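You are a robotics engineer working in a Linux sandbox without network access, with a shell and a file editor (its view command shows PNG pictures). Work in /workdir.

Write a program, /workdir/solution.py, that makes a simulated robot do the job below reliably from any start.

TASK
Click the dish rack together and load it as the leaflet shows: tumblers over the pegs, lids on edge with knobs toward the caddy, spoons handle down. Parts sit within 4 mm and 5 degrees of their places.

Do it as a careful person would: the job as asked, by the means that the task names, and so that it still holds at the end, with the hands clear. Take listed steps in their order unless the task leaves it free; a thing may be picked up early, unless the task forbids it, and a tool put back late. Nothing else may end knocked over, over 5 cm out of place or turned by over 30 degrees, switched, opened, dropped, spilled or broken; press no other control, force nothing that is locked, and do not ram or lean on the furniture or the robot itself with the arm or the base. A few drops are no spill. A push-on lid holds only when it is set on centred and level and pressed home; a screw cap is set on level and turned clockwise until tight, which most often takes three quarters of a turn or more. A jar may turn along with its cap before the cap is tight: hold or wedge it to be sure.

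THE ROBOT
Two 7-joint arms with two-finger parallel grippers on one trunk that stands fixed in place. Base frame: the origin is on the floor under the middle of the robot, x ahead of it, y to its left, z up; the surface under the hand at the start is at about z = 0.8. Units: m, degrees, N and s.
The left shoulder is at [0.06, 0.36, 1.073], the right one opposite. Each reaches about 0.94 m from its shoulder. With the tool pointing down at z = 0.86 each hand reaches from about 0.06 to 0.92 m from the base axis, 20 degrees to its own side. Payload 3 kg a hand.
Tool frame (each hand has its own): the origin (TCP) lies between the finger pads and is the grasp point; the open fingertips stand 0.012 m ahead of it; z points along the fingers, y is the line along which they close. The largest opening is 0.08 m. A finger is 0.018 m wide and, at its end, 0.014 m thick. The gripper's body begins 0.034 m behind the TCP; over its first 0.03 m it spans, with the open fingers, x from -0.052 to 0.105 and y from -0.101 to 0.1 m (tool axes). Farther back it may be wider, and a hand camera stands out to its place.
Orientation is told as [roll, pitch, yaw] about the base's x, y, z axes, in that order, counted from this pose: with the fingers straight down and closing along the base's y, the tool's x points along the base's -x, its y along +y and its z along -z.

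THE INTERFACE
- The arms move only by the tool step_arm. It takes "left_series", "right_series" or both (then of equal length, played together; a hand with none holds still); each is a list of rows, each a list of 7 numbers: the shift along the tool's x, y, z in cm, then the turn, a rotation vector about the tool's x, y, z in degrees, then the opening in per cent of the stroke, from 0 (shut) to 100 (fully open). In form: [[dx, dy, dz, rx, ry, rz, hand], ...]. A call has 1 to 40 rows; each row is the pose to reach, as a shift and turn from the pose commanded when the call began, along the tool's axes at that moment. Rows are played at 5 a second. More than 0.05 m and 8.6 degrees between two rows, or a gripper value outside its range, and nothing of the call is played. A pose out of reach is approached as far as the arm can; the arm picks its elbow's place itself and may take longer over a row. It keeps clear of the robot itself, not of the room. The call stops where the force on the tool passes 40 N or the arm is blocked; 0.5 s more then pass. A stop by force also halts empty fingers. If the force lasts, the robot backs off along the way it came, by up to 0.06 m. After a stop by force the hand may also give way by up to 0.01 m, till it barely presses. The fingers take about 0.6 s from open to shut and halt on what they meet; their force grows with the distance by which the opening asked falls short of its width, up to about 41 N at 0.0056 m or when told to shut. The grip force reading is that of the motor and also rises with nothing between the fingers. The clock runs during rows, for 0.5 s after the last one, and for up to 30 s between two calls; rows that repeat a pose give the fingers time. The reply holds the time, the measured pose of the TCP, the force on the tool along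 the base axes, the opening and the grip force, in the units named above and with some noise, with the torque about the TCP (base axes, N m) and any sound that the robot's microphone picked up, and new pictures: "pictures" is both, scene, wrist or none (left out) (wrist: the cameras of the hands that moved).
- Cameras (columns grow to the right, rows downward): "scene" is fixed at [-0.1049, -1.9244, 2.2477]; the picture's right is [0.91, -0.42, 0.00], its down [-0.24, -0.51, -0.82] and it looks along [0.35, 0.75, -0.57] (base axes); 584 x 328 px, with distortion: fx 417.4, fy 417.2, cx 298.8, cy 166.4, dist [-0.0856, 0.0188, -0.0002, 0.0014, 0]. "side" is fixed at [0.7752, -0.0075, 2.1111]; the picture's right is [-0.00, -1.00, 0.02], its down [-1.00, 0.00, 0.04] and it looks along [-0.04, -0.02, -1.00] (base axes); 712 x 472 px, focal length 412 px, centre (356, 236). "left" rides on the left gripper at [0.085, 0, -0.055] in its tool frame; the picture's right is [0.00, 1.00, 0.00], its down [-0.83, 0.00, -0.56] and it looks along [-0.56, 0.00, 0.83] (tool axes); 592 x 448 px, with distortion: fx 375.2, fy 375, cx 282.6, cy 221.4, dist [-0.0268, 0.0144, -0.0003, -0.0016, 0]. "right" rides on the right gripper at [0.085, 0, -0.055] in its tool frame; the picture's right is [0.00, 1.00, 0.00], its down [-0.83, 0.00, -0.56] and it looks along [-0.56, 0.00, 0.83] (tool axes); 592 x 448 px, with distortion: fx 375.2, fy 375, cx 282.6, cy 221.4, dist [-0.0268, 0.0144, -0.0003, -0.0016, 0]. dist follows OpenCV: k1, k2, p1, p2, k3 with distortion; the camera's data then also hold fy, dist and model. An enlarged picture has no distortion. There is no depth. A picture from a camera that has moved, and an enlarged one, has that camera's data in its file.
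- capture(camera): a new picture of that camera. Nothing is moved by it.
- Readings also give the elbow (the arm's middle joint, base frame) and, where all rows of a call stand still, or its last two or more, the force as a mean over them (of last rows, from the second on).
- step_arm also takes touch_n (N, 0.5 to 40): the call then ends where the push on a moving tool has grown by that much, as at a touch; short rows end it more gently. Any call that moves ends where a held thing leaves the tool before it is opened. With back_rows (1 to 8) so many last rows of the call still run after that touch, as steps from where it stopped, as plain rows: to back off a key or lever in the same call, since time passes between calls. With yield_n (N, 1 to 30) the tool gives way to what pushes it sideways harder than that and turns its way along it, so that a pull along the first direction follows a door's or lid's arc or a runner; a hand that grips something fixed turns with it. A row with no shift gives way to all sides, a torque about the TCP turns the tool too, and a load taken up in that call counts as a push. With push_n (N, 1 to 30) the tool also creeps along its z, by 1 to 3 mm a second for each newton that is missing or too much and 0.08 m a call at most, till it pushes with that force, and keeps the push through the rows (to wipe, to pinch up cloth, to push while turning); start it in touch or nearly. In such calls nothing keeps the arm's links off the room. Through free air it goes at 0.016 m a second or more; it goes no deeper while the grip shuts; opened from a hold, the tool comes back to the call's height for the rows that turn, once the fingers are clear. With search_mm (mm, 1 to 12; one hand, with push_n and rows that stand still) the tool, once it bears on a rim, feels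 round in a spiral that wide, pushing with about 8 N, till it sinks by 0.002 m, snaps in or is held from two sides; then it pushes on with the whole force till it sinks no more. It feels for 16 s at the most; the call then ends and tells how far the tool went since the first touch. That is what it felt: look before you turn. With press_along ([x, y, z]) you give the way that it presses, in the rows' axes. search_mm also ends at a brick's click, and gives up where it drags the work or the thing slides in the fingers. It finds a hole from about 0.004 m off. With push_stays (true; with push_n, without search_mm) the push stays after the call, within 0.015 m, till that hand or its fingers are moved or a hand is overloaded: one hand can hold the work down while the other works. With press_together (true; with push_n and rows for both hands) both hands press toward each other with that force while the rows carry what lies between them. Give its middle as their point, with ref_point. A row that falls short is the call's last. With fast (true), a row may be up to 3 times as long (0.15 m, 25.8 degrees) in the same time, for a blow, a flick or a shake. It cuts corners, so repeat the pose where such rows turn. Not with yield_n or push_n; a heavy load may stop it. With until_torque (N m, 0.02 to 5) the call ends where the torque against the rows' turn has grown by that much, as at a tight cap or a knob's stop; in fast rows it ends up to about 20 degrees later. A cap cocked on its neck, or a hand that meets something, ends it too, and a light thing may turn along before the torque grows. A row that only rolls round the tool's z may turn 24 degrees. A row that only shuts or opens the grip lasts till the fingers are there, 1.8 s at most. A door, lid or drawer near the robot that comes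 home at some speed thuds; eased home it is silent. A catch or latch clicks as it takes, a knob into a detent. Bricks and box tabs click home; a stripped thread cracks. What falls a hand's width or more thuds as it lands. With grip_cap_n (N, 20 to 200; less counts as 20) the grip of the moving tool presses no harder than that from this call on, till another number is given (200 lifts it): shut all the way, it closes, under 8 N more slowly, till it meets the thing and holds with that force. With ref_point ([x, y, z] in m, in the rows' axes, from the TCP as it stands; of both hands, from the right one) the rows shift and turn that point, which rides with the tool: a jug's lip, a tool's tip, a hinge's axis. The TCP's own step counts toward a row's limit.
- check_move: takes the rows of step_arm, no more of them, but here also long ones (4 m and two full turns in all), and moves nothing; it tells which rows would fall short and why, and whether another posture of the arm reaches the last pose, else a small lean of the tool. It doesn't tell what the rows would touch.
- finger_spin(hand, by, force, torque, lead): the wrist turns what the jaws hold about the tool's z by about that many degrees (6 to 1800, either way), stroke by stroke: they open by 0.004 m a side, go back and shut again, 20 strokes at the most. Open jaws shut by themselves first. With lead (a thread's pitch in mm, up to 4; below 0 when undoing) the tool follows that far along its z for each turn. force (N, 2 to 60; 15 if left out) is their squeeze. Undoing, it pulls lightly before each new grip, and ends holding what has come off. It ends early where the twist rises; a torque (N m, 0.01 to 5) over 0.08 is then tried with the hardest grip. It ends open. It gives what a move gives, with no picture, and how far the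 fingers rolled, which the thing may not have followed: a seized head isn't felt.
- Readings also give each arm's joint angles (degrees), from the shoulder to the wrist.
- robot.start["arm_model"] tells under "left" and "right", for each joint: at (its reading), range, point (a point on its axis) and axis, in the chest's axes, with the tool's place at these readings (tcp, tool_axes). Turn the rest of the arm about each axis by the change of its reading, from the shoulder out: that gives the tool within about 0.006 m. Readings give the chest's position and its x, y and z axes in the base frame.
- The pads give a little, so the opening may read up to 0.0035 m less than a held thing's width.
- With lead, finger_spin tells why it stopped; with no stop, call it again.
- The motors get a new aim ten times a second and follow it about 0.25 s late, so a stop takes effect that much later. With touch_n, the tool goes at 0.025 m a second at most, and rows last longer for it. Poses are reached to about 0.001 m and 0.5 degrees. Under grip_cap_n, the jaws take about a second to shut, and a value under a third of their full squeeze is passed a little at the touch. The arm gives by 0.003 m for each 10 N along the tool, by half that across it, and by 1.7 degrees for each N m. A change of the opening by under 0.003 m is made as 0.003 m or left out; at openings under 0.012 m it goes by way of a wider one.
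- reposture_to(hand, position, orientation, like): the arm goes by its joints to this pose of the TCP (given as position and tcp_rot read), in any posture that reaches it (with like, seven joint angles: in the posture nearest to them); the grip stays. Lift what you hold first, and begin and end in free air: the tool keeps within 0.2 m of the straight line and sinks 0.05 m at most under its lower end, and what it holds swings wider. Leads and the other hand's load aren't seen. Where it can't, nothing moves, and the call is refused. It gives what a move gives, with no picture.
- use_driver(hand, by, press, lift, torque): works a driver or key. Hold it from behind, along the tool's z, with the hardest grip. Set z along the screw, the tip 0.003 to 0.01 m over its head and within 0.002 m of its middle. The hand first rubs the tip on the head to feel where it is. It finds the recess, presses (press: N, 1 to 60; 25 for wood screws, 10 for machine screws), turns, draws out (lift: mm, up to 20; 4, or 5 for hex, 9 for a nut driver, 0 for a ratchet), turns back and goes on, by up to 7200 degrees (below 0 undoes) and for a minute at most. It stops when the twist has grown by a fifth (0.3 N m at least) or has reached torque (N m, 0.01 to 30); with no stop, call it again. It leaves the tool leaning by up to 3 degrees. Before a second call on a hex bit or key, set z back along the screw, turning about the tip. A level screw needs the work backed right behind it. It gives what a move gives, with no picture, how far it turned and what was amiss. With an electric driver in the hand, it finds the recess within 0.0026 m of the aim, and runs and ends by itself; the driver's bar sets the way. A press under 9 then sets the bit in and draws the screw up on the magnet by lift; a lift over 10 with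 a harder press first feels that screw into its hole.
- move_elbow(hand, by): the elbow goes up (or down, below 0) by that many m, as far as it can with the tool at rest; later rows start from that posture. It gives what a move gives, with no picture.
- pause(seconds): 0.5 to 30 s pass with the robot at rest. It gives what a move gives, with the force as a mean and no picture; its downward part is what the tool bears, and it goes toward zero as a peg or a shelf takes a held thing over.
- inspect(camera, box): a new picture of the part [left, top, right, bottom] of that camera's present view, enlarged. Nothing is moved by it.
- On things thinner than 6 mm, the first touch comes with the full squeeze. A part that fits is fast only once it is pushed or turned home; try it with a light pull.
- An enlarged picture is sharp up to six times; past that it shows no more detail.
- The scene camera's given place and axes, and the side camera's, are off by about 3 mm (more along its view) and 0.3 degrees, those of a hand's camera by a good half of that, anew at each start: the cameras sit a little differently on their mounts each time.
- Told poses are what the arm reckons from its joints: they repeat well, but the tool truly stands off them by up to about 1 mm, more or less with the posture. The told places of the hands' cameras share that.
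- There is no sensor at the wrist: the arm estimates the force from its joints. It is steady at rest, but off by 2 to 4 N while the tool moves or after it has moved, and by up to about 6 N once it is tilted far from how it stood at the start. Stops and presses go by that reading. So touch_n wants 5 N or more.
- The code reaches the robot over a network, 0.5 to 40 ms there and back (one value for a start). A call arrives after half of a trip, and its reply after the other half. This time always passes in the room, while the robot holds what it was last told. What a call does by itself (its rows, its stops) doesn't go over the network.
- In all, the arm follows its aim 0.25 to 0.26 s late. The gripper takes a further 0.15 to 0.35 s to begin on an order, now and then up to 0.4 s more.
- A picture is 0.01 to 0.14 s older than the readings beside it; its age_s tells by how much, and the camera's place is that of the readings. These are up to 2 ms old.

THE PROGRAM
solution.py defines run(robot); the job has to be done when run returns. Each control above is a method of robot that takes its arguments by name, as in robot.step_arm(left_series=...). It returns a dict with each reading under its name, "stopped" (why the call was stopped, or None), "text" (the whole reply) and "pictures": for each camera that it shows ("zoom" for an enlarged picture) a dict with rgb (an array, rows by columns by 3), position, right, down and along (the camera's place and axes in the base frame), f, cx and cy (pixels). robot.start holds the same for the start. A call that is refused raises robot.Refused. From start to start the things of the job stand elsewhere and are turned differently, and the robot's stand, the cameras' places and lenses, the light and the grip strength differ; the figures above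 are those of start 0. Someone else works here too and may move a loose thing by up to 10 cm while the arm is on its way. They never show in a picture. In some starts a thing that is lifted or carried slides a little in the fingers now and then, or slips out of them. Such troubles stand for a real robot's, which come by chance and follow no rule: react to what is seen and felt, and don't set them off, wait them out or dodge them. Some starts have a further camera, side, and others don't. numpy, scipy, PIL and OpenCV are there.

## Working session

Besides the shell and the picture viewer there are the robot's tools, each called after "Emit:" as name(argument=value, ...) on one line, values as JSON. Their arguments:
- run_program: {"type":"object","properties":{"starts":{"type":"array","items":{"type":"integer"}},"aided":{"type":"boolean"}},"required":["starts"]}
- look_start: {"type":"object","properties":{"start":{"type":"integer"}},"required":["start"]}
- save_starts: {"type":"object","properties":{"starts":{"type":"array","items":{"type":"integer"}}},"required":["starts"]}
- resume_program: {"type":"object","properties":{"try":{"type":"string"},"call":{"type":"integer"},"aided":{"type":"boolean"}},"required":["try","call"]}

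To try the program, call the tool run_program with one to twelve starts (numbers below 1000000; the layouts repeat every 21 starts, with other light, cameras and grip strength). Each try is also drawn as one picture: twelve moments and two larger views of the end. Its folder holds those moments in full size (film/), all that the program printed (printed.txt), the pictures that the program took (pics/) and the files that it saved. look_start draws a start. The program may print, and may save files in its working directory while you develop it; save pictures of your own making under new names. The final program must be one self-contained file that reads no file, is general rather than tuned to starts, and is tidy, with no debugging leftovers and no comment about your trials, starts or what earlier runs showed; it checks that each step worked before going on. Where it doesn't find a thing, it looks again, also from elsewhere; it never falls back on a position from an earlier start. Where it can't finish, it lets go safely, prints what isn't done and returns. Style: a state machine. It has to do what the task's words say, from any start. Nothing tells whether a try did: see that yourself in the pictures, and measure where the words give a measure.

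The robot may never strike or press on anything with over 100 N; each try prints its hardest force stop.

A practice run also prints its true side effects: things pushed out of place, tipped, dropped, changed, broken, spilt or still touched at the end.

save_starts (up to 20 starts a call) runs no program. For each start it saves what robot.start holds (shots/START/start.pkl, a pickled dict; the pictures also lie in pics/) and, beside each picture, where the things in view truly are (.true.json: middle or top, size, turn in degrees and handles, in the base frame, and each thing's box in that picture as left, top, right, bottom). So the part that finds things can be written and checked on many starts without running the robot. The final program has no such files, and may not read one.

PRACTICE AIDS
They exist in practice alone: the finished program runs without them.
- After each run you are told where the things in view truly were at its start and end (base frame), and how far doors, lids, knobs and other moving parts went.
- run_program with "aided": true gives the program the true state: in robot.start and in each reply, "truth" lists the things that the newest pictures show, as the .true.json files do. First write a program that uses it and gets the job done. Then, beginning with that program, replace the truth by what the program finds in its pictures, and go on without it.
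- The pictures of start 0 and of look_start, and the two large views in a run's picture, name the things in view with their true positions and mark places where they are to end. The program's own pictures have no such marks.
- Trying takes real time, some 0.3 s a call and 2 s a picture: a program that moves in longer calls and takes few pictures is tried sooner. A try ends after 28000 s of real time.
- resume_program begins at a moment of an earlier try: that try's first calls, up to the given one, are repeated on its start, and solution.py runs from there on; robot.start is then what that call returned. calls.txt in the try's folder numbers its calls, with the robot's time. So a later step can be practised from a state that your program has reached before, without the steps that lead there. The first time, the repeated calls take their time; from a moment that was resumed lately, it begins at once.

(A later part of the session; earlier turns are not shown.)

```bash
cd /workdir && wc -l src/*.py && cat src/50_job.py
```

```text
   102 src/00_head.py
    76 src/10_shapes.py
   358 src/15_parts.py
   545 src/20_vision.py
    99 src/30_kin.py
   350 src/40_arm.py
   669 src/50_job.py
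  2199 total


# ---------------------------------------------------------------- choosing moves

DETOUR_COST, HANDOVER_COST = 1.5, 4
HANDS_APART = 0.012


@dataclass
class Move:
    """Which arm takes a thing with which grip, where it leaves it, and the other arm's move if that takes it over.

    That onward move begins aloft. A move in place only straightens the thing in its seat.
    """
    cost: float
    arm: Arm
    thing: Thing
    grip: Grip
    start: np.ndarray = None
    take: Visit = None
    end: np.ndarray = None
    leave: Visit = None
    onward: "Move" = None
    aloft: bool = False
    in_place: bool = False

    @property
    def last(self):
        return self.onward.last if self.onward else self


def best(options):
    return min(filter(None, options), key=lambda move: move.cost, default=None)


def first(options):
    return next(filter(None, options), None)


def moves(arm, thing, grips, starts, ends):
    """The cheapest move of one arm to each end that it can reach."""
    found = []
    take_cost, takes = arm.visits(thing, grips, starts)
    usable = np.flatnonzero(np.isfinite(take_cost).any(1))
    if not len(usable):
        return found
    leave_cost, leaves = arm.visits(thing, [grips[g] for g in usable], ends)
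    for e in np.flatnonzero(np.isfinite(leave_cost).any(0)):
        found.append(min((Move(take_cost[g, s] + leave_cost[k, e]
                               + (np.abs(takes[g, s].q_loaded - leaves[k, e].q_loaded).max() / 100) ** 2,
                               arm, thing, grips[g], starts[s], takes[g, s], ends[e], leaves[k, e])
                          for k, g in enumerate(usable) if np.isfinite(leave_cost[k, e])
                          for s in np.flatnonzero(np.isfinite(take_cost[g]))), key=lambda move: move.cost))
    return found


def cheapest(cell, thing, grips, goals, handicap=None):
    """The best move of either arm that brings the thing to one of the goals, or None."""
    starts, ends = thing.kind.alike([thing.T]), thing.kind.alike(goals)
    found = [move for arm in cell.arms for move in moves(arm, thing, grips, starts, ends)]
    for move in found:
        move.cost += handicap(move.end) if handicap else 0
    return best(found)


def halts(arm, thing, grips, places):
    """For each grip that serves the thing at one of the places, a move that begins and ends there; cheapest first."""
    places = thing.kind.alike(places)
    costs, visits = arm.visits(thing, grips, places)
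    found = [Move(costs[g, p], arm, thing, grips[g], places[p], visits[g, p], places[p], visits[g, p])
             for g, p in enumerate(costs.argmin(1)) if np.isfinite(costs[g, p])]
    return sorted(found, key=lambda move: move.cost)


def parking(cell, thing):
    """Free places on the table, the roomiest and nearest to both arms first."""
    places = np.array([pose(x, y, TABLE, rz=yaw) @ rest.T for x in np.arange(0.46, 1.0, 0.025)
                       for y in np.arange(-0.28, 0.45, 0.025) for rest in thing.kind.rests
                       for yaw in range(0, rest.yaws[-1] + 1, 30)])
    room = np.concatenate([cell.room(thing, some) for some in np.array_split(places, 60)])
    order = np.argsort(norm(places[:, :2, 3] - (0.62, 0.1), axis=1) - 10 * room)
    return places[order[room[order] > 0.012]]


def refuge(cell, move):
    """A move that begins where the load of this one can be put: back where it stood or, if it lay, at a free place."""
    kind = move.thing.kind
    free = parking(cell, move.thing)[:60] if kind.steady and Thing(kind, move.start).fallen else ()
    return len(free) and first(halts(move.arm, move.thing, [move.grip], free)) or (None if move.aloft else move)


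def by_way_of_table(cell, thing, goals):
    """The first of two moves that bring a thing to a goal by setting it down in between, with the cost of both."""
    kind = thing.kind
    grips = [*kind.grips, *(kind.spares if thing.fallen else ())]
    there, onward = ([found for arm in cell.arms if (found := halts(arm, thing, *end))]
                     for end in ((grips, [thing.T]), (kind.grips, goals)))
    if not (there and onward and kind.steady):
        return None

    def costs(options, places):
        total = np.vstack([found[0].arm.visits(thing, [move.grip for move in found], kind.alike(places))[0]
                           + [[move.cost] for move in found] for found in options])
        return total.reshape(len(total), len(places), -1).min((0, 2))

    places, batch = parking(cell, thing), 4000 // (len(kind.grips) * len(kind.twins))
    least, place = np.inf, None
    for k in range(0, min(len(places), 40 * batch), batch):
        if least < 5 + k / batch:
            break
        some = places[k:k + batch]
        total = costs(there, some)
        if np.isfinite(total).any():
            total[np.isfinite(total)] += costs(onward, some[np.isfinite(total)])
        if total.min() < least:
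            least, place = total.min(), some[total.argmin()]
    move = None if place is None else cheapest(cell, thing, grips, [place])
    return move and replace(move, cost=least + DETOUR_COST)


def meeting(giving, taking, twin):
    """Join a move of one arm to a move of the other in free air, where the thing counts as turned by twin."""
    thing, cell = giving.thing, giving.arm.cell
    rng, tools = cell.rng, np.array([giving.grip.T, twin @ taking.grip.T])
    aims = [(0.3, -2 * move.arm.chain.shoulder[1], -0.6) for move in (giving, taking)]
    spots = rng.uniform((0.52, -0.25, 0.96), (0.72, 0.3, 1.26), (300, 3))
    spots = spots[cell.gaps(spots[:, None], 0.09, [thing]) > 0.03][:48]
    places = np.array([pose(*spot) for spot in spots])
    for place in places:
        aimed = Rotation.align_vectors(unit(rng.normal(aims, 0.4)), rng.normal(tools[:, :3, 2], 0.01))
        place[:3, :3] = aimed[0].as_matrix()
    places = places @ pose(*-thing.kind.solid.middle)
    total, visits = 8 * (spots[:, 2] - TABLE) + 30 * np.maximum(0.62 - spots[:, 0], 0), []
    for move, T in zip((giving, taking), tools):
        cost, found = move.arm.holds(thing, move.grip, places @ T)
        total, visits = total + move.cost + cost, [*visits, found]
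    for k in np.argsort(total)[:np.isfinite(total).sum()]:
        links, radii = giving.arm.body(visits[0][k].q_loaded)
        others, sizes = taking.arm.body([visits[1][k].q_loaded, visits[1][k].q_empty])
        gaps, at_hover = (cdist(links[0], centres) - radii[:, None] - sizes for centres in others)
        skin, arms = carry(places[k], thing.kind.solid.skin), np.vstack([links[0, len(HAND):], others[0, len(HAND):]])
        if min(gaps[len(HAND):].min(), gaps[:, len(HAND):].min(), cdist(skin, arms).min() - radii[-1],
               cell.gaps(skin, 0.0, [thing])) > 0.03 and at_hover[2 * len(FINGER):].min() > 0.025:
            return replace(giving, cost=total[k] + HANDOVER_COST, end=places[k], leave=visits[0][k],
                           onward=replace(taking, start=places[k] @ twin, take=visits[1][k], aloft=True))
    return None


def relays(givings, takings):
    """Moves that begin as one of givings and go on, in the other hand, as one of takings."""
    def swept(grip, twin):
        centres, radii = hand_balls(np.array([twin @ grip.T @ pose(z=-back) for back in (0, 0.04)]), grip.opening)
        return centres.reshape(-1, 3), np.tile(radii, 2)

    pairs = []
    for giving, taking in itertools.product(givings, takings):
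        own, radii = swept(giving.grip, pose())
        gap, turn = max(((cdist(own, swept(taking.grip, pose(rz=turn))[0]) - radii[:, None] - radii).min(), turn)
                        for turn in giving.thing.kind.twins)
        if gap > HANDS_APART:
            pairs.append((giving.cost + taking.cost + 0.03 / gap, giving, taking, pose(rz=turn)))
    return list(filter(None, (meeting(*pair) for _, *pair in sorted(pairs, key=lambda pair: pair[0])[:20])))


def by_way_of_hand(cell, thing, goals):
    """The first of the moves that bring a thing to a goal by passing it to the other hand, and back if need be."""
    grips = [*thing.kind.grips, *thing.kind.spares]
    firsts = {arm: halts(arm, thing, grips, [thing.T]) for arm in cell.arms}
    lasts = {arm: halts(arm, thing, thing.kind.grips, goals)[:3] for arm in cell.arms}
    once = best(move for arm in cell.arms for move in relays(firsts[arm], lasts[arm.other]))
    return once or best(move for arm in cell.arms if firsts[arm] for move in relays(
        firsts[arm][:10], relays([Move(grip.cost, arm.other, thing, grip) for grip in grips], lasts[arm][:1])))


def way_round(cell, thing, goals, needed):
    """The best detour. Only a fallen thing, or one that has no other way, is passed from hand to hand."""
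    parked = by_way_of_table(cell, thing, goals)
    return best([parked, by_way_of_hand(cell, thing, goals)]) if thing.fallen or needed and not parked else parked


def rack_places(cell, base):
    """Where the base can stand so that the arms reach every seat, and a handicap for such a pose."""
    def handicap(T):
        return (((T[0, 3] - 0.76) / 0.02) ** 2 + ((T[1, 3] + 0.1) / 0.06) ** 2 + (wrap(heading(T), 180) / 8) ** 2
                + 4 * math.exp(-cell.room(base, T[None])[0] / 0.012))

    places = np.array([pose(x, y, TABLE, rz=yaw) for x in np.arange(0.73, 0.805, 0.01)
                       for y in np.arange(-0.22, 0.01, 0.01) for yaw in range(-12, 13, 4)])
    places = places[cell.room(base, places) > 0.004]
    if not len(places):
        raise Trouble("there is no room for the rack")
    return sorted(places, key=handicap)[:12], handicap


# ---------------------------------------------------------------- the job

SURVEY = {
    "left": [((0.50, 0.38), 0.46, 0, 72, 0), ((0.86, 0.33), 0.50, 10, 60, 180), ((0.83, 0.08), 0.50, -25, 58, 0),
             ((0.52, 0.02), 0.44, -80, 68, 0), ((0.56, 0.20), 0.46, 0, 86, 0), ((0.68, 0.36), 0.44, 35, 66, 60)],
    "right": [((0.52, -0.62), 0.46, 0, 72, 0), ((0.80, -0.55), 0.48, -10, 60, 180), ((0.83, -0.18), 0.50, 25, 58, 0),
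              ((0.52, -0.15), 0.44, 80, 68, 0), ((0.56, -0.40), 0.46, 0, 86, 0), ((0.62, -0.60), 0.44, -60, 66, 0)],
}
REVIEW = {"left": [(-35, 35), (0, 45)], "right": [(20, 40), (60, 25)]}
SEARCH_ORDER = (BASE, BASKET, SMALL_LID, LARGE_LID, SPOON, CADDY, PANEL, TUMBLER)
STANDING_SLACK = (0.004, 0.004, 0.0005, 0.3, 0.3, 3)
HELD_SLACK = (0.003, 0.0012, 0.003, 1, 5, 1)
PASSED_SLACK = (0.004, 0.003, 0.004, 3, 6, 3)
RACK_SLACK = (0.003, 0.003, 0.0012, 0.2, 0.2, 0.8)
SEATED_SLACK = (0.002, 0.002, 0.001, 2, 2, 2)
GROPES = np.array([(0, 0, 0), (0, 0, 0), (0, 1.5, 0), (0, -1.5, 0), (1.5, 0, 0), (-1.5, 0, 0)]) / 1000
MOST_ATTEMPTS, MOST_TOUCH_UPS, MOST_SURVEYS, MOST_TROUBLES = 7, 3, 16, 20


class Job:
    """The state machine: each state is a method that returns the next one, or None at the end."""

    def __init__(self, robot):
        self.cell = Cell(robot)
        self.seats = leaflet()
        self.move = self.entry = self.last_seen = None
        self.close_ups = []
        self.parks = self.in_doubt = self.review_due = False
        self.surveys = self.troubles = self.jams = 0

    def run(self):
        state = self.survey
        while state:
            try:
                state = state()
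            except (Trouble, self.cell.robot.Refused) as trouble:
                print(f"{state.__name__}: {trouble}")
                self.troubles += 1
                state = self.recover if self.troubles < MOST_TROUBLES else self.finish
                if self.troubles > MOST_TROUBLES + 2:
                    break
        undone = [seat.name + " (in, but askew)" * bool(seat.thing) for seat in self.seats
                  if not seat.thing or seat.askew]
        print("Not done: " + ", ".join(undone) if undone else "The rack is clicked together and loaded.")

    # -- states

    def survey(self):
        """Look over the table with both hands and find the parts whose places aren't known."""
        cell, views = self.cell, self.tour() + self.close_ups
        if not self.surveys:
            balance(views, cell.arms)
            calibrate(views, cell.arms)
        if self.rack:
            frame = [thing for thing in self.rack if thing.kind in (BASE, PANEL, BASKET)]
            match, = fit(views, [Guess(frame, LYING_SLACK)], cell.things, reach=0.016)
            if match.support > 0.4:
                self.shift_rack(match.move)
        doubted = [thing for kind in SEARCH_ORDER for thing in self.loose(kind) if self.in_doubt]
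        self.surveys, self.in_doubt = self.surveys + 1, False
        scan = Scan(views, [thing for thing in cell.things if thing not in doubted])
        cell.things = scan.known
        scan.confirm(doubted)
        if not self.find(MAT):
            scan.find_furnishings()
        for kind in SEARCH_ORDER:
            scan.find(kind, self.missing(kind))
        if self.seat.carrier and self.missing(self.seat.kind):
            self.search_seat(scan)
        for kind in SEARCH_ORDER if self.last_seen is not None else ():
            for fall in kind.falls:
                for _ in range(self.missing(kind)):
                    if not scan.find_fallen(kind, fall, self.last_seen):
                        break
        panels = [panel.T for panel in self.loose(PANEL)]
        if len(panels) == 2 and not self.find(HOLDER) and apart(*panels)[0] < 0.08:
            cell.things.append(Thing(HOLDER, pose(*sum(panels)[:2, 3] / 2, TABLE, rz=heading(panels[0]))))
        complete = self.find(MAT) and not any(self.missing(kind) for kind in SEARCH_ORDER)
        return self.choose if complete or self.surveys % 3 == 0 else self.survey

    def choose(self):
        """Plan a move that straightens a thing in its seat, or brings one to the next empty seat or nearer to it."""
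        cell, seat = self.cell, self.seat
        self.move, self.jams = None, 0
        if not self.in_doubt and self.plan_touch_up():
            return self.approach
        if self.review_due and not (seat and seat.roomy):
            return self.review
        if seat is None or seat.attempts >= MOST_ATTEMPTS or self.surveys > MOST_SURVEYS:
            return self.finish
        loose = self.loose(seat.kind)
        if self.in_doubt or not loose:
            return self.survey
        if seat.roomy and any(map(seat.takes, loose)):
            seat.thing = first(filter(seat.takes, loose))
            return self.choose
        seat.attempts += 1
        self.review_due |= seat.roomy
        if seat.carrier:
            base = self.rack[0].T
            self.shift_rack(pose(*base[:2, 3], TABLE, rz=heading(base)) @ inv(base))
            goals, handicap = [seat.T @ entry for entry in seat.entries], seat.handicap
        else:
            goals, handicap = rack_places(cell, loose[0])
        loose.sort(key=lambda thing: (self.turn(thing), norm(thing.middle - goals[0][:3, 3])))
< truncated lines 309-377 >
...one and take it away."""
        move, onward, thing = self.move, self.move.onward, self.move.thing
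        giver, taker, twin = move.arm, onward.arm, inv(move.end) @ onward.start
        self.post_watcher(thing.middle)
        self.measure([giver.look(), taker.look()], PASSED_SLACK)
        taker.travel(onward.take.q_empty)
        taker.opening = onward.grip.opening
        for back, options in ((0.35 * thing.kind.hover, {}), (0, {"touch_n": 10})):
            self.measure([taker.look(), giver.look()], PASSED_SLACK)
            contact = thing.T @ twin @ onward.grip.T @ pose(z=-back)
            if taker.line(contact, pace=0.02, **options)["stopped"] and apart(taker.T, contact)[0] > 0.004:
                raise Trouble(f"the hand met something on its way to the {thing.kind.name}")
        taker.set_jaws(0.0)
        if abs(taker.width - onward.grip.width) > 0.0035:
            raise Trouble(f"the jaws missed the {thing.kind.name}")
        giver.load, taker.load, taker.held, taker.grip = None, thing, inv(taker.T) @ thing.T @ twin, onward.grip
        self.move, self.parks = onward, bool(onward.onward)
        giver.set_jaws(move.grip.opening)
        giver.line(giver.T @ pose(z=-thing.kind.hover), pace=0.025)
        giver.set_jaws(0.08)
        giver.travel(giver.home)
        return self.carry

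    def set_down(self):
        """Stand the thing on the table."""
        move, arm = self.move, self.move.arm
        try:
            self.measure([arm.look()])
        except Trouble:
            if not self.in_doubt:
                raise
        landing = shifted(move.end @ move.leave.grip.T, move.leave.heave) @ inv(move.grip.T) @ inv(arm.held)
        arm.line(raised(landing, 0.025), pace=0.02)
        arm.line(raised(landing, -0.004), pace=0.003, touch_n=7)
        arm.load, move.thing.T = None, move.end
        return self.release

    def align(self):
        """Bring the thing just over its seat, measuring both with the cameras of the two hands."""
        arm, load = self.move.arm, self.move.thing
        height, pace, slack = ((0.004, 0.004, PASSED_SLACK) if self.move.in_place
                               else (load.kind.depth + 0.011, 0.02, HELD_SLACK))
        skin = carry(load.T, load.kind.solid.skin)
        near = np.vstack([carry(thing.T, thing.kind.solid.skin) for thing in self.landmarks()])
        self.post_watcher((load.middle + carry(self.move.end, load.kind.solid.middle)) / 2,
                          near[np.argsort(cdist(near, skin).min(1))[:40]])
        for _ in range(2):
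            self.measure([arm.look(), arm.other.look()], slack)
            if not arm.fits(self.goal @ inv(arm.held)):
                raise Trouble(f"the {load.kind.name} has slid too far in the fingers")
            arm.line(raised(self.goal, height) @ inv(arm.held), pace=pace)
        return self.insert

    def insert(self):
        """Lower the thing into its seat; a panel is pressed till it clicks."""
        arm, seat = self.move.arm, self.seat
        reply = arm.line(self.goal @ inv(arm.held), touch_n=8)
        short = arm.load.T[2, 3] - self.goal[2, 3]
        if short > 0.01:
            if self.jams + 1 == len(GROPES):
                raise Trouble(f"the {seat.kind.name} doesn't go into its seat")
            self.jams += 1
            arm.nudge((0, 0, seat.kind.lift - short), pace=0.02)
            return self.align
        if seat.kind is PANEL:
            pushes = (arm.nudge((0, 0, -0.002), hold=1) for _ in range(16))
            seat.clicked = any("snap" in reply["text"] for reply in itertools.chain([reply], pushes))
            arm.nudge((0, 0, 0.0003 * max(arm.read("force")[2], 0)))
        arm.load, self.move.thing.T = None, seat.T
        return self.release

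    def release(self):
        """Let go and draw the hand back."""
        move, arm = self.move, self.move.arm
        arm.set_jaws(move.leave.grip.opening)
        if move.leave.heave.any():
            arm.nudge(-move.leave.heave, pace=0.012)
        arm.nudge(move.leave.way, pace=0.025)
        arm.set_jaws(0.08)
        return self.choose if self.in_doubt else self.check

    def check(self):
        """See where the thing has come to rest, and count the seat as filled if it is there."""
        arm, seat, thing = self.move.arm, self.seat, self.move.thing
        if self.bound_for_rack:
            turn = pose(rz=wrap(heading(self.entry), 180))
            self.match([arm.look(), arm.other.look()], thing, [seat.T @ lean @ turn for lean in seat.leans],
                       STANDING_SLACK if seat.kind is TUMBLER else SEATED_SLACK)
            if seat.takes(thing):
                seat.thing = thing
        else:
            self.locate(LYING_SLACK)
            if not self.parks:
                seat.thing, thing.T = thing, thing.T @ pose(rz=180 * (thing.T[0, 0] < 0))
        return self.choose

    def review(self):
        """Measure the lids and spoons again, as later work may have shaken them."""
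        cell, basket = self.cell, self.find(BASKET)[0]
        self.review_due = False
        cell.go_home()
        views = [view for arm in cell.arms for view in arm.look_round(
            [(basket.middle + (0, 0, 0.07), 0.38, *sight, 0) for sight in REVIEW[arm.side]])]
        if not views:
            raise Trouble("no hand can look at the rack")
        self.shift_rack(fit(views, [Guess([basket], RACK_SLACK)], cell.things, views[0])[0].move)
        for seat in (seat for seat in self.seats if seat.roomy and seat.thing):
            thing, seat.thing, self.last_seen = seat.thing, None, seat.T[:2, 3]
            self.match(views, thing, [thing.T, *(seat.T @ lean for lean in seat.leans)], SEATED_SLACK)
            if not seat.takes(thing):
                raise Trouble(f"the {thing.kind.name} has left its seat")
            seat.thing = thing
        return self.choose

    def recover(self):
        """Back the hand out of what went wrong; what it still holds is put down or, failing that, tried again."""
        self.in_doubt = True
        if self.move:
            move, arm = self.move, self.move.arm
            self.last_seen = move.thing.middle[:2]
            if self.seat.clicked:
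                self.seat.thing, move.thing.T, arm.load = move.thing, self.seat.T, None
            if move.in_place:
                arm.load = None
            if arm.load:
                if move.onward:
                    arm.other.set_jaws(move.onward.grip.opening)
                    arm.other.back_out(0.06)
                arm.back_out(arm.load.kind.lift)
                arm.other.travel(arm.other.home)
                if spot := refuge(self.cell, move):
                    self.move, self.parks = replace(move, end=spot.start, leave=spot.take, onward=None), True
                self.in_doubt, self.jams = bool(spot), 0
                return self.carry
            arm.set_jaws(max(move.take.grip.opening, arm.opening))
            arm.back_out(0.1)
        return self.choose

    def finish(self):
        """Lower what is still held till it rests, let go, and take both hands away."""
        for arm in sorted(self.cell.arms, key=lambda arm: arm.T[2, 3]):
            if arm.load:
                for _ in range(4):
                    if arm.nudge((0, 0, -0.15), touch_n=7)["stopped"]:
                        break
                arm.load = None
                arm.set_jaws(self.move.grip.opening)
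                arm.back_out(0.1)
            arm.travel(arm.home)

    # -- helpers of the states

    @property
    def seat(self):
        """The first empty seat."""
        return next((seat for seat in self.seats if not seat.thing), None)

    @property
    def rack(self):
        return [seat.thing for seat in self.seats if seat.thing]

    @property
    def bound_for_rack(self):
        return self.move and self.seat.carrier and not self.parks

    @property
    def goal(self):
        """Where the load is to go; after a jam, a little to one side."""
        return shifted(self.seat.T @ self.entry, GROPES[self.jams])

    def find(self, kind):
        return [thing for thing in self.cell.things if thing.kind is kind]

    def loose(self, kind):
        return [thing for thing in self.find(kind) if thing not in self.rack]

    def missing(self, kind):
        return sum(seat.kind is kind for seat in self.seats) - len(self.find(kind))

    def turn(self, thing):
        """A fallen thing comes last, when it has most room round it, but first if it lies in or by the rack."""
        return thing.fallen * (-1 if set(self.cell.touching(thing, 0.03)) & set(self.rack) else 1)

    def in_the_way(self, thing, goal):
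        """Whether another loose thing lies where this one is to go."""
        there = set(self.cell.touching(Thing(thing.kind, goal))) - {thing, *self.rack}
        return any(other.fallen for other in there if other.kind.grips)

    def plan_touch_up(self):
        """Plan to straighten the first thing that stands askew and can be gripped there; tell whether there is one."""
        for seat in itertools.takewhile(lambda seat: seat.thing, self.seats):
            if seat.askew and seat.touch_ups < MOST_TOUCH_UPS:
                goals = [seat.T @ entry for entry in seat.entries if apart(entry, pose())[1] < SQUARE[2]]
                if move := cheapest(self.cell, seat.thing, [*seat.kind.grips, *seat.kind.spares], goals, seat.handicap):
                    self.move, self.entry = replace(move, in_place=True), inv(seat.T) @ move.end
                    self.parks, self.review_due = False, True
                    seat.thing, seat.touch_ups = None, seat.touch_ups + 1
                    return True
        return False

    def shift_rack(self, move):
        for thing in self.rack:
            thing.T = move @ thing.T

    def landmarks(self):
        """The things by which the seat is told."""
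        further = {TUMBLER: PANEL, BASKET: PANEL, SPOON: BASKET}.get(self.seat.kind)
        return [self.seat.carrier.thing] + [thing for thing in self.rack if thing.kind is further]

    def tour(self):
        """Pictures of the table and of where a thing was lost, from above all on it and from new sides each time."""
        cell, seat, known = self.cell, self.seat, self.cell.things
        swing = (0, 25, -25)[self.surveys % 3]
        lost = [] if self.last_seen is None else [(*self.last_seen, ground(self.rack, self.last_seen))]
        cell.go_home()
        cell.things = [Thing(UNSEEN, pose(z=TABLE)), *self.rack, *([Thing(seat.kind, seat.T)] if seat.carrier else [])]
        try:
            return [view for arm in cell.arms for view in arm.look_round(
                [((*spot, TABLE), far, azimuth + swing, *rest) for spot, far, azimuth, *rest in SURVEY[arm.side]]
                + [(point, 0.4, azimuth + swing, 68, 0) for point in lost for azimuth in (-50, 50)])]
        finally:
            cell.things = known

    def search_seat(self, scan):
        """A thing that was lost over its seat may have ended in it after all."""
        seat = self.seat
        if self.last_seen is None or norm(self.last_seen - seat.T[:2, 3]) > 0.12:
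            return
        things = [Thing(seat.kind, seat.T @ lean) for lean in seat.leans]
        matches = [fit(scan.views, [Guess([thing], ASLANT_SLACK)], scan.known, reach=0.01)[0] for thing in things]
        thing, match = max(zip(things, matches), key=lambda pair: pair[1].support)
        if match.support > 0.5:
            thing.T = match.move @ thing.T
            scan.explain(thing)
            if seat.takes(thing):
                seat.thing = thing

    def post_watcher(self, target, points=()):
        """Send the free hand to where it sees the thing of the move, and these points, from another side."""
        arm, thing = self.move.arm, self.move.thing
        skin = carry(thing.T, thing.kind.solid.skin)
        points = np.array([*points, *skin[::max(len(skin) // 40, 1)]]) + (0, 0, 0.003)
        reach = 0.3 + norm(thing.kind.solid.high - thing.kind.solid.low) / 4
        stances = np.array([(reach + more, azimuth, elevation, 0, 6 * more) for more in (0, 0.1)
                            for azimuth in range(-120, 121, 20) for elevation in (20, 35, 50)], float)
        rays = np.array([pose(ry=90 + elevation, rz=azimuth)[:3, 2] for _, azimuth, elevation, _, _ in stances])
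        own = unit(target - (arm.T @ CAMERA)[:3, 3])
        stances[:, 4] += 2 * (rays @ own) ** 2 - 10 * arm.sight(target - stances[:, :1] * rays, points)
        q = arm.other.viewpoint(target, stances)
        if q is not None:
            arm.other.travel(q)

    def locate(self, slack):
        """Find the thing of the move anew from the hand over it and, if that leaves a doubt, from the other hand.

        If a fallen thing doesn't lie as was thought, these pictures are kept for the next search.
        """
        arm, thing = self.move.arm, self.move.thing
        views, self.close_ups = [arm.look()], []
        match = settle(views, thing, self.cell.things, slack)
        if match.support > 0.2 and match.weakest < 0.33:
            self.post_watcher(thing.middle)
            views.append(arm.other.look())
            match = settle(views, thing, self.cell.things, slack, views[0])
            arm.other.travel(arm.other.home)
        if match.weakest < 0.22:
            self.close_ups = views if thing.fallen else []
            raise Trouble(f"the {thing.kind.name} is no longer where it was")
        thing.T = match.move @ thing.T

    def match(self, views, thing, poses, slack, frame=None):
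        """Fit a thing, trying these poses in turn, and with it the rack if a move is bound there."""
        others, tries = [other for other in self.cell.things if other is not thing], []
        rack = [Guess(self.landmarks(), RACK_SLACK)] if self.bound_for_rack else []

        def attempt(T):
            found, *marks = fit(views, [Guess([Thing(thing.kind, T)], slack, frame), *rack], others, views[0])
            T = found.move @ T
            merit = found.support + sum(mark.support for mark in marks) / 3 - min(apart(poses[0], T)[1], 15) / 100
            tries.append((-merit, len(tries), T, found.support, marks))
            return found.support > 0.8

        if not any(attempt(T) for T in poses):
            attempt(min(tries)[2])
        *_, T, support, marks = min(tries)
        if support < 0.3:
            raise Trouble(f"the {thing.kind.name} isn't seen where it should be")
        thing.T = T
        for mark in marks:
            if mark.support < 0.28:
                raise Trouble("the rack is no longer where it was")
            self.shift_rack(mark.move)

    def measure(self, views, slack=HELD_SLACK):
        """Find how the load sits in the hand, however it has slid."""
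        arm = self.move.arm
        self.match(views, arm.load, [arm.T @ pose(ry=slide) @ arm.held for slide in (0, -5, 5, -10, 10)], slack, arm.T)
        arm.held = inv(arm.T) @ arm.load.T


def run(robot):
    Job(robot).run()
```

```bash
cd /workdir && cat src/40_arm.py
```

```text
# ---------------------------------------------------------------- planning and moving

class Cell:
    """The robot, its latest readings, what is known to stand on the table, and tool poses where a grasp has failed."""

    def __init__(self, robot):
        self.robot = robot
        self.reading = robot.start
        self.things, self.snags = [], []
        self.rng = np.random.default_rng(0)
        self.arms = [Arm(self, side) for side in ("left", "right")]

    def call(self, control, **arguments):
        """Use a control of the robot and keep track of the load."""
        self.reading = getattr(self.robot, control)(**arguments)
        for arm in self.arms:
            if arm.load:
                arm.load.T = arm.T @ arm.held
                if arm.width < arm.grip.width / 2 - 0.001 or "left the tool" in (self.reading.get("stopped") or ""):
                    name, arm.load = arm.load.kind.name, None
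                    raise Trouble(f"the {name} has left the hand")
        return self.reading

    def go_home(self):
        for arm in sorted(self.arms, key=lambda arm: arm.T[2, 3]):
            arm.travel(arm.home)

    def gaps(self, centres, radii, skip=(), floor=True):
        """The smallest gap to the room and its things, for each set of balls."""
        gap = np.minimum(LEFT_WALL - centres[..., 1], BACK_WALL - centres[..., 0])
        if floor:
            gap = np.minimum(gap, centres[..., 2] - TABLE)
        within, points = np.max(radii) + 0.04, centres.reshape(-1, 3)
        low, high = points.min(0, initial=9) - within, points.max(0, initial=-9) + within
        for thing in self.things:
            corners = carry(thing.T, thing.kind.solid.corners)
            if thing not in skip and (corners.max(0) > low).all() and (corners.min(0) < high).all():
                gap = np.minimum(gap, thing.kind.solid.distance(carry(inv(thing.T), centres), within))
        return np.minimum((gap - radii).min(-1), 0.04)

    def touching(self, thing, within=0.004):
        return [other for other in self.things if thing.touches(other, within)]

    def room(self, thing, places):
        """How far the thing would stay from all else and from the table's edge, standing at each place."""
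        skin = carry(places, thing.kind.solid.skin)
        edge = np.minimum(skin[..., 0] - TABLE_FRONT, TABLE_LEFT - skin[..., 1]).min(-1)
        return np.minimum(self.gaps(skin, 0.0, [thing], floor=False), edge)


@dataclass
class Visit:
    """How the hand comes to a thing or leaves it.

    It holds the grip or scoop that is used, the heave, the straight way of the empty hand from there to its hover,
    and the hover postures without and with load.
    """
    grip: Grip
    heave: np.ndarray
    way: np.ndarray
    q_empty: np.ndarray
    q_loaded: np.ndarray


class Arm:
    def __init__(self, cell, side):
        start = cell.robot.start
        chest = pose(*start["chest position"])
        chest[:3, :3] = np.array(start["chest axes"]).T
        self.cell, self.side = cell, side
        self.chain = Chain(start["arm_model"][side], chest)
        self.home = np.array([-24 if side == "left" else -40, -45, 0, 135, 0, 80, 0], float)
        self.opening = 0.08
        self.load = self.held = self.grip = None
        self.mount, self.table_tone = np.eye(4), np.zeros(3, np.float32)

    def read(self, name):
        return np.array(self.cell.reading[f"{self.side}_{name}"], float)

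    @property
    def T(self):
        return pose(*self.read("position"), *self.read("tcp_rot")) @ pose(ry=180)

    @property
    def q(self):
        return self.read("joint angles")

    @property
    def width(self):
        return float(self.read("grip_width"))

    @property
    def other(self):
        return next(arm for arm in self.cell.arms if arm is not self)

    def body(self, q):
        """Balls that fill the arm in these postures."""
        hand, links = hand_balls(self.chain.forward(q)[0], self.width), self.chain.link_balls(q)
        return np.concatenate([hand[0], links[0]], 1), np.r_[hand[1], links[1]]

    def gaps(self, q):
        """How far the arm and its load stay from everything, the other arm included, in each posture."""
        centres, radii = self.body(q)
        if self.load:
            skin = carry(self.chain.forward(q)[0] @ self.held, self.load.kind.solid.skin)
            centres, radii = np.concatenate([centres, skin], 1), np.r_[radii, np.zeros(skin.shape[1])]
        theirs, sizes = (part[..., 2 * len(FINGER)::2, :] if part.ndim == 3 else part[2 * len(FINGER)::2]
                         for part in self.other.body(self.other.q))
        between = cdist(centres.reshape(-1, 3), theirs[0]) - sizes
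        between = (between.min(1).reshape(len(centres), -1) - radii).min(1) - 0.02
        return np.minimum(self.cell.gaps(centres, radii, skip=[self.load]), between)

    # -- choosing grips

    def visits(self, thing, grips, places):
        """Costs and visits for every grip at every place of the thing, which may rub on what it touches there."""
        cell, solid, lift = self.cell, thing.kind.solid, thing.kind.lift
        touching = cell.touching(Thing(thing.kind, places[0]))
        costs, found = np.full((len(grips), len(places)), np.inf), np.full((len(grips), len(places)), None)
        owners, catches = zip(*((g, catch) for g, grip in enumerate(grips) for catch in (grip, *grip.scoops)))
        c, p = np.indices((len(catches), len(places))).reshape(2, -1)
        contact = places[p] @ np.array([catch.T for catch in catches])[c]
        opening = np.array([catch.opening for catch in catches])[c]
        heave = np.einsum("nij,nj->ni", places[p, :3, :3], np.array([catch.heave for catch in catches])[c])
        wrist = contact[:, :3, 3] - 0.21 * contact[:, :3, 2]
        live = np.flatnonzero((norm(wrist - self.chain.shoulder, axis=1) < 0.82) & (contact[:, 2, 2] < 0.1)
                              & (heave[:, 2] >= 0.4 * norm(heave, axis=1)))

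        def hand_gap(way):
            gap = np.full(len(live), np.inf)
            for share in (0, 0.15, 0.35, 0.65, 1):
                k = np.flatnonzero(gap > 0.001)
                centres, radii = hand_balls(shifted(contact[live[k]], share * way[k]), opening[live[k]])
                own = solid.distance(carry(inv(places[p[live[k]]]), centres), 0.06) - radii
                gap[k] = np.minimum(gap[k], np.where(own.min(1) > 0, cell.gaps(centres, radii, [thing]), -1))
            return gap

        ways = thing.kind.hover * np.stack([np.tile((0, 0, 1), (len(live), 1)), -contact[live, :3, 2]])
        gaps = np.stack([hand_gap(way) for way in ways])
        pick = (gaps[1] > gaps[0] + 0.001).astype(int), np.arange(len(live))
        clear = gaps[pick] > 0.001
        if not clear.any():
            return costs, found
        way, gap = ways[pick][clear], gaps[pick][clear]
        c, p, contact, heave = (array[live[clear]] for array in (c, p, contact, heave))
        squares = [grips[owners[n]] for n in c]
        q, cost = self.chain.postures(contact)
        links = cell.gaps(*self.chain.link_balls(q.reshape(-1, 7)), [thing]).reshape(cost.shape)
        cost = cost + np.where(links > 0.005, np.exp(-links / 0.015), np.inf)
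        q, cost, ends = q[np.arange(len(q)), cost.argmin(1)], cost.min(1), []
        for offset in (way, heave + (0, 0, lift)):
            end = q
            for share in (0.5, 1):
                end, extra = self.chain.solve(shifted(contact, share * offset), end)
                cost = cost + 0.15 * extra
            ends.append(end)
        for share in (0.2, 0.6, 1):
            hand = raised(shifted(contact, heave), share * lift)
            gap = np.minimum(gap, cell.gaps(*hand_balls(hand, [grip.width for grip in squares]), [thing]))
            skin = carry(hand @ inv([grip.T for grip in squares]), solid.skin)
            cost[cell.gaps(skin, 0.0, [thing, *touching], floor=False) < 0.001] = np.inf
        cost += np.where(gap > 0.001, 3 * np.exp(-gap / 0.005), np.inf) + [catches[n].cost / 2 for n in c]
        for snag in cell.snags:
            alike = (contact[:, :3, 1] @ snag[:3, 1]) ** 8
            cost += 3 * alike * np.exp(-norm(contact[:, :3, 3] - snag[:3, 3], axis=1) / 0.02)
        for k in np.argsort(-cost):
            costs[owners[c[k]], p[k]] = cost[k]
            found[owners[c[k]], p[k]] = Visit(catches[c[k]], heave[k], way[k], ends[0][k], ends[1][k])
        return costs, found

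    def holds(self, thing, grip, contacts):
        """Costs and visits for the grip on a thing that is held in free air, with the tool at each of these poses."""
        ways = -thing.kind.hover * contacts[:, :3, 2]
        q, cost = self.chain.postures(contacts)
        q, cost = q[np.arange(len(q)), cost.argmin(1)], cost.min(1)
        back, extra = self.chain.solve(shifted(contacts, ways), q, steps=10)
        gap = np.minimum(*(self.cell.gaps(*self.body(posture), [thing]) for posture in (q, back)))
        return (np.where(gap > 0.025, cost + 0.3 * extra, np.inf),
                [Visit(grip, np.zeros(3), *visit) for visit in zip(ways, back, q)])

    def fits(self, T):
        """Whether the hand has room at a nearby pose, and reaches it."""
        room = self.cell.gaps(*hand_balls(T[None], self.width), [self.load])[0]
        return room > -0.002 and np.isfinite(self.chain.solve(T[None], self.q[None], steps=10)[1][0])

    # -- moving

    def passable(self, a, b, margin):
        """Whether the joints can go straight from one posture to another; a coarse test comes first.

        The arm strays from a long way more than from a short one, so the margin grows with it.
        """
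        margin = min(margin + 0.0002 * np.abs(b - a).max(), 0.036)
        for count in (5, int(np.abs(b - a).max() / 2.5) + 4):
            q = np.linspace(a, b, count)
            tcp = self.chain.forward(q)[0][:, :3, 3]
            straight = np.linspace(tcp[0], tcp[-1], count)
            if norm(tcp - straight, axis=1).max() > 0.16 or tcp[:, 2].min() < straight[:, 2].min() - 0.04:
                return False
            gaps, away = self.gaps(q), norm(np.stack([q - a, q - b]), axis=2)
            if (gaps < np.minimum(margin, (gaps[[0, -1], None] - 0.002 + 0.0005 * away).min(0))).any():
                return False
        return True

    def waypoints(self, goal):
        """Free postures for a way to the goal: shifted and turned by shares at several heights, and some at random."""
        shares = [(k / 4, k / 4) for k in range(5)] + [(0.5, 0), (1, 0), (1, 0.33), (1, 0.67), (0, 1)]
        shift, turn, height = np.array([(*pair, z) for z in np.arange(0, 0.27, 0.044) for pair in shares]).T[..., None]
        q = self.q + turn * (goal - self.q)
        T = self.chain.forward(q)[0]
        up = np.einsum("nij,nj->ni", T[:, :3, :3], unit((1 - turn) * T[0, 2, :3] + turn * T[4, 2, :3]))
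        T[:, :3, :3] = Rotation.from_rotvec(np.cross(up, (0, 0, 1))).as_matrix() @ T[:, :3, :3]
        pivots = carry(T, [carry(self.held, self.load.kind.solid.middle) if self.load else np.zeros(3)])[:, 0]
        T = shifted(T, (1 - shift) * pivots[0] + shift * pivots[4] + height * (0, 0, 1) - pivots)
        q = self.chain.solve(T, q, steps=12)[0]
        rng = self.cell.rng
        scattered = rng.normal(rng.dirichlet(np.ones(3), 40) @ np.array([q[40], q[44], self.home]), 12)
        q = np.clip([*np.delete(q, (0, 4), 0), *scattered], self.chain.low + 4, self.chain.high - 4)
        return q[self.gaps(q) > 0.012]

    def route(self, goal, barred):
        """Postures to pass on the way to the goal, by a lazy search; a load is kept low and over the table."""
        if not barred and not self.load and self.passable(self.q, goal, 0.018):
            return [goal]
        nodes = np.array([self.q, goal, *self.waypoints(goal)])
        tcp = self.chain.forward(nodes)[0][:, :3, 3]
        risk = ((tcp[:, 2] - TABLE + 3 * np.maximum(0.5 - tcp[:, 0], 0)) / 0.12) ** 2 * bool(self.load)
        for margin in (0.012 if self.load else 0.018, 0.002):
            length = (cdist(nodes, nodes) + 20) * (1 + risk + risk[:, None])
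            for a, b in barred:
                length[np.ix_(norm(nodes - a, axis=1) < 3, norm(nodes - b, axis=1) < 3)] = 0
            checked = set()
            for _ in range(600):
                before = dijkstra(length, indices=0, return_predecessors=True)[1]
                path = [1]
                while path[0] > 0:
                    path.insert(0, before[path[0]])
                if path[0] < 0:
                    break
                legs = [leg for leg in zip(path, path[1:]) if leg not in checked]
                blocked = next((leg for leg in legs if not self.passable(*nodes[list(leg)], margin)), None)
                if blocked is None:
                    return list(nodes[path[1:]])
                checked.update(legs[:legs.index(blocked)])
                length[blocked] = 0
        raise Trouble(f"the {self.side} arm finds no free way")

    def travel(self, goal):
        """Go to a posture through free air; if the robot refuses one way after another, the tool is led by rows."""
        if self.gaps(goal)[0] < 0:
            raise Trouble(f"there is no room for the {self.side} arm")
        barred = []
        while np.abs(self.q - goal).max() > 0.5:
            by_rows = len(barred) > 3
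            for q in self.route(goal, [] if by_rows else barred):
                T = self.chain.forward(q)[0][0]
                try:
                    stopped = self.cell.call("reposture_to", hand=self.side, position=T[:3, 3].tolist(),
                                             orientation=roll_pitch_yaw(T), like=q.tolist())["stopped"]
                except self.cell.robot.Refused:
                    if not by_rows:
                        barred.append((self.q, q))
                        break
                    stopped = self.trace(q)
                if stopped:
                    raise Trouble(f"the {self.side} arm was stopped: {stopped}")
            else:
                return

    def trace(self, goal):
        """Lead the tool along the way that it takes if the joints go straight to a posture; tells what stopped it."""
        stages = np.linspace(self.q, goal, int(np.abs(goal - self.q).sum() / 110) + 2)
        for a, b in zip(stages, stages[1:]):
            poses = self.chain.forward(np.linspace(a, b, 41))[0]
            stopped = self.play([untwist(inv(poses[0]) @ T) for T in poses[1:]])["stopped"]
            if stopped or apart(self.T, poses[-1])[0] > 0.02:
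                return stopped or "it fell short"
        return None

    def play(self, steps, **options):
        """Move through six-vectors, all counted in the tool's axes from the commanded pose."""
        rows = np.array([[*(100 * step[:3]), *np.degrees(step[3:]), 1250 * self.opening] for step in steps])
        return self.cell.call("step_arm", **{f"{self.side}_series": rows.tolist()}, pictures="none", **options)

    def step(self, step, pace=0.04, hold=0, **options):
        count = min(math.ceil(max(norm(step[:3]) / pace, norm(step[3:]) / (3 * pace), 1e-3)), 40 - hold)
        return self.play(np.outer(np.minimum(np.arange(1, count + hold + 1) / count, 1), step), **options)

    def line(self, target, **options):
        return self.step(untwist(inv(self.T) @ target), **options)

    def nudge(self, offset, **options):
        return self.step(np.r_[np.asarray(offset) @ self.T[:3, :3], 0, 0, 0], **options)

    def back_out(self, distance):
        """If the hand is close to something, draw it up or, where that is freer and it is empty, back."""
        if self.gaps(self.q)[0] < 0.015:
            ways = distance * np.array([(0, 0, 1)] + ([] if self.load else [-self.T[:3, 2]]))
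            room = [self.cell.gaps(*hand_balls(shifted(np.array([self.T] * 4), np.outer((0.1, 0.3, 0.6, 1), way)),
                                               self.width)).min() for way in ways]
            self.nudge(ways[np.argmax(room)], pace=0.02)

    def set_jaws(self, opening, **options):
        self.opening = opening
        return self.step(np.zeros(6), **options)

    # -- looking

    def look(self):
        picture = self.cell.robot.capture(camera=self.side)["pictures"][self.side]
        own, theirs = hand_balls(self.T, self.width), self.other.body(self.other.q)
        fingers = 2 * len(FINGER)
        return View(picture, self, (np.vstack([own[0][:fingers], theirs[0][0]]), np.r_[own[1][:fingers], theirs[1]]))

    def look_round(self, sights):
        """Pictures from about these sights, each a point with a distance, azimuth, elevation and roll; ends at home."""
        self.set_jaws(0.08)
        for target, distance, azimuth, elevation, roll in sights:
            q = self.viewpoint(target, [(distance + more, azimuth, elevation, roll + turn, abs(turn) / 30 + 10 * more)
                                        for turn in (0, -30, 30, -60, 60) for more in (0, 0.06, 0.12)])
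            if q is not None:
                self.travel(q)
                yield self.look()
        self.travel(self.home)

    def sight(self, eyes, points):
        """For each eye, the share of the points that are hidden neither by this arm nor by a thing."""
        centres, radii = self.body(self.q)
        shares = []
        for eye in eyes:
            rays, balls = points - eye, centres[0] - eye
            nearest = np.clip(rays @ balls.T / (rays * rays).sum(1, keepdims=True), 0, 1)[..., None] * rays[:, None]
            seen = (norm(nearest - balls, axis=2) > radii).all(1)
            for thing in self.cell.things:
                seen[seen] = ~thing.hides(eye, points[seen])
            shares.append(seen.mean())
        return np.array(shares)

    def viewpoint(self, target, stances):
        """The best posture to look at a point from; stances are (distance, azimuth, elevation, roll, handicap)."""
        cameras = np.array([pose(*target, ry=90 + elevation, rz=azimuth) @ pose(z=-distance, rz=90 + roll)
                            for distance, azimuth, elevation, roll, _ in stances])
        q, cost = self.chain.postures(cameras @ inv(CAMERA))
        cost = (cost + np.array(stances)[:, 4:] + np.abs(q - self.q).max(-1) / 400).ravel()
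        for k in np.argsort(cost)[:np.isfinite(cost).sum()]:
            if self.gaps(q.reshape(-1, 7)[k])[0] > 0.02:
                return q.reshape(-1, 7)[k]
        return None
```

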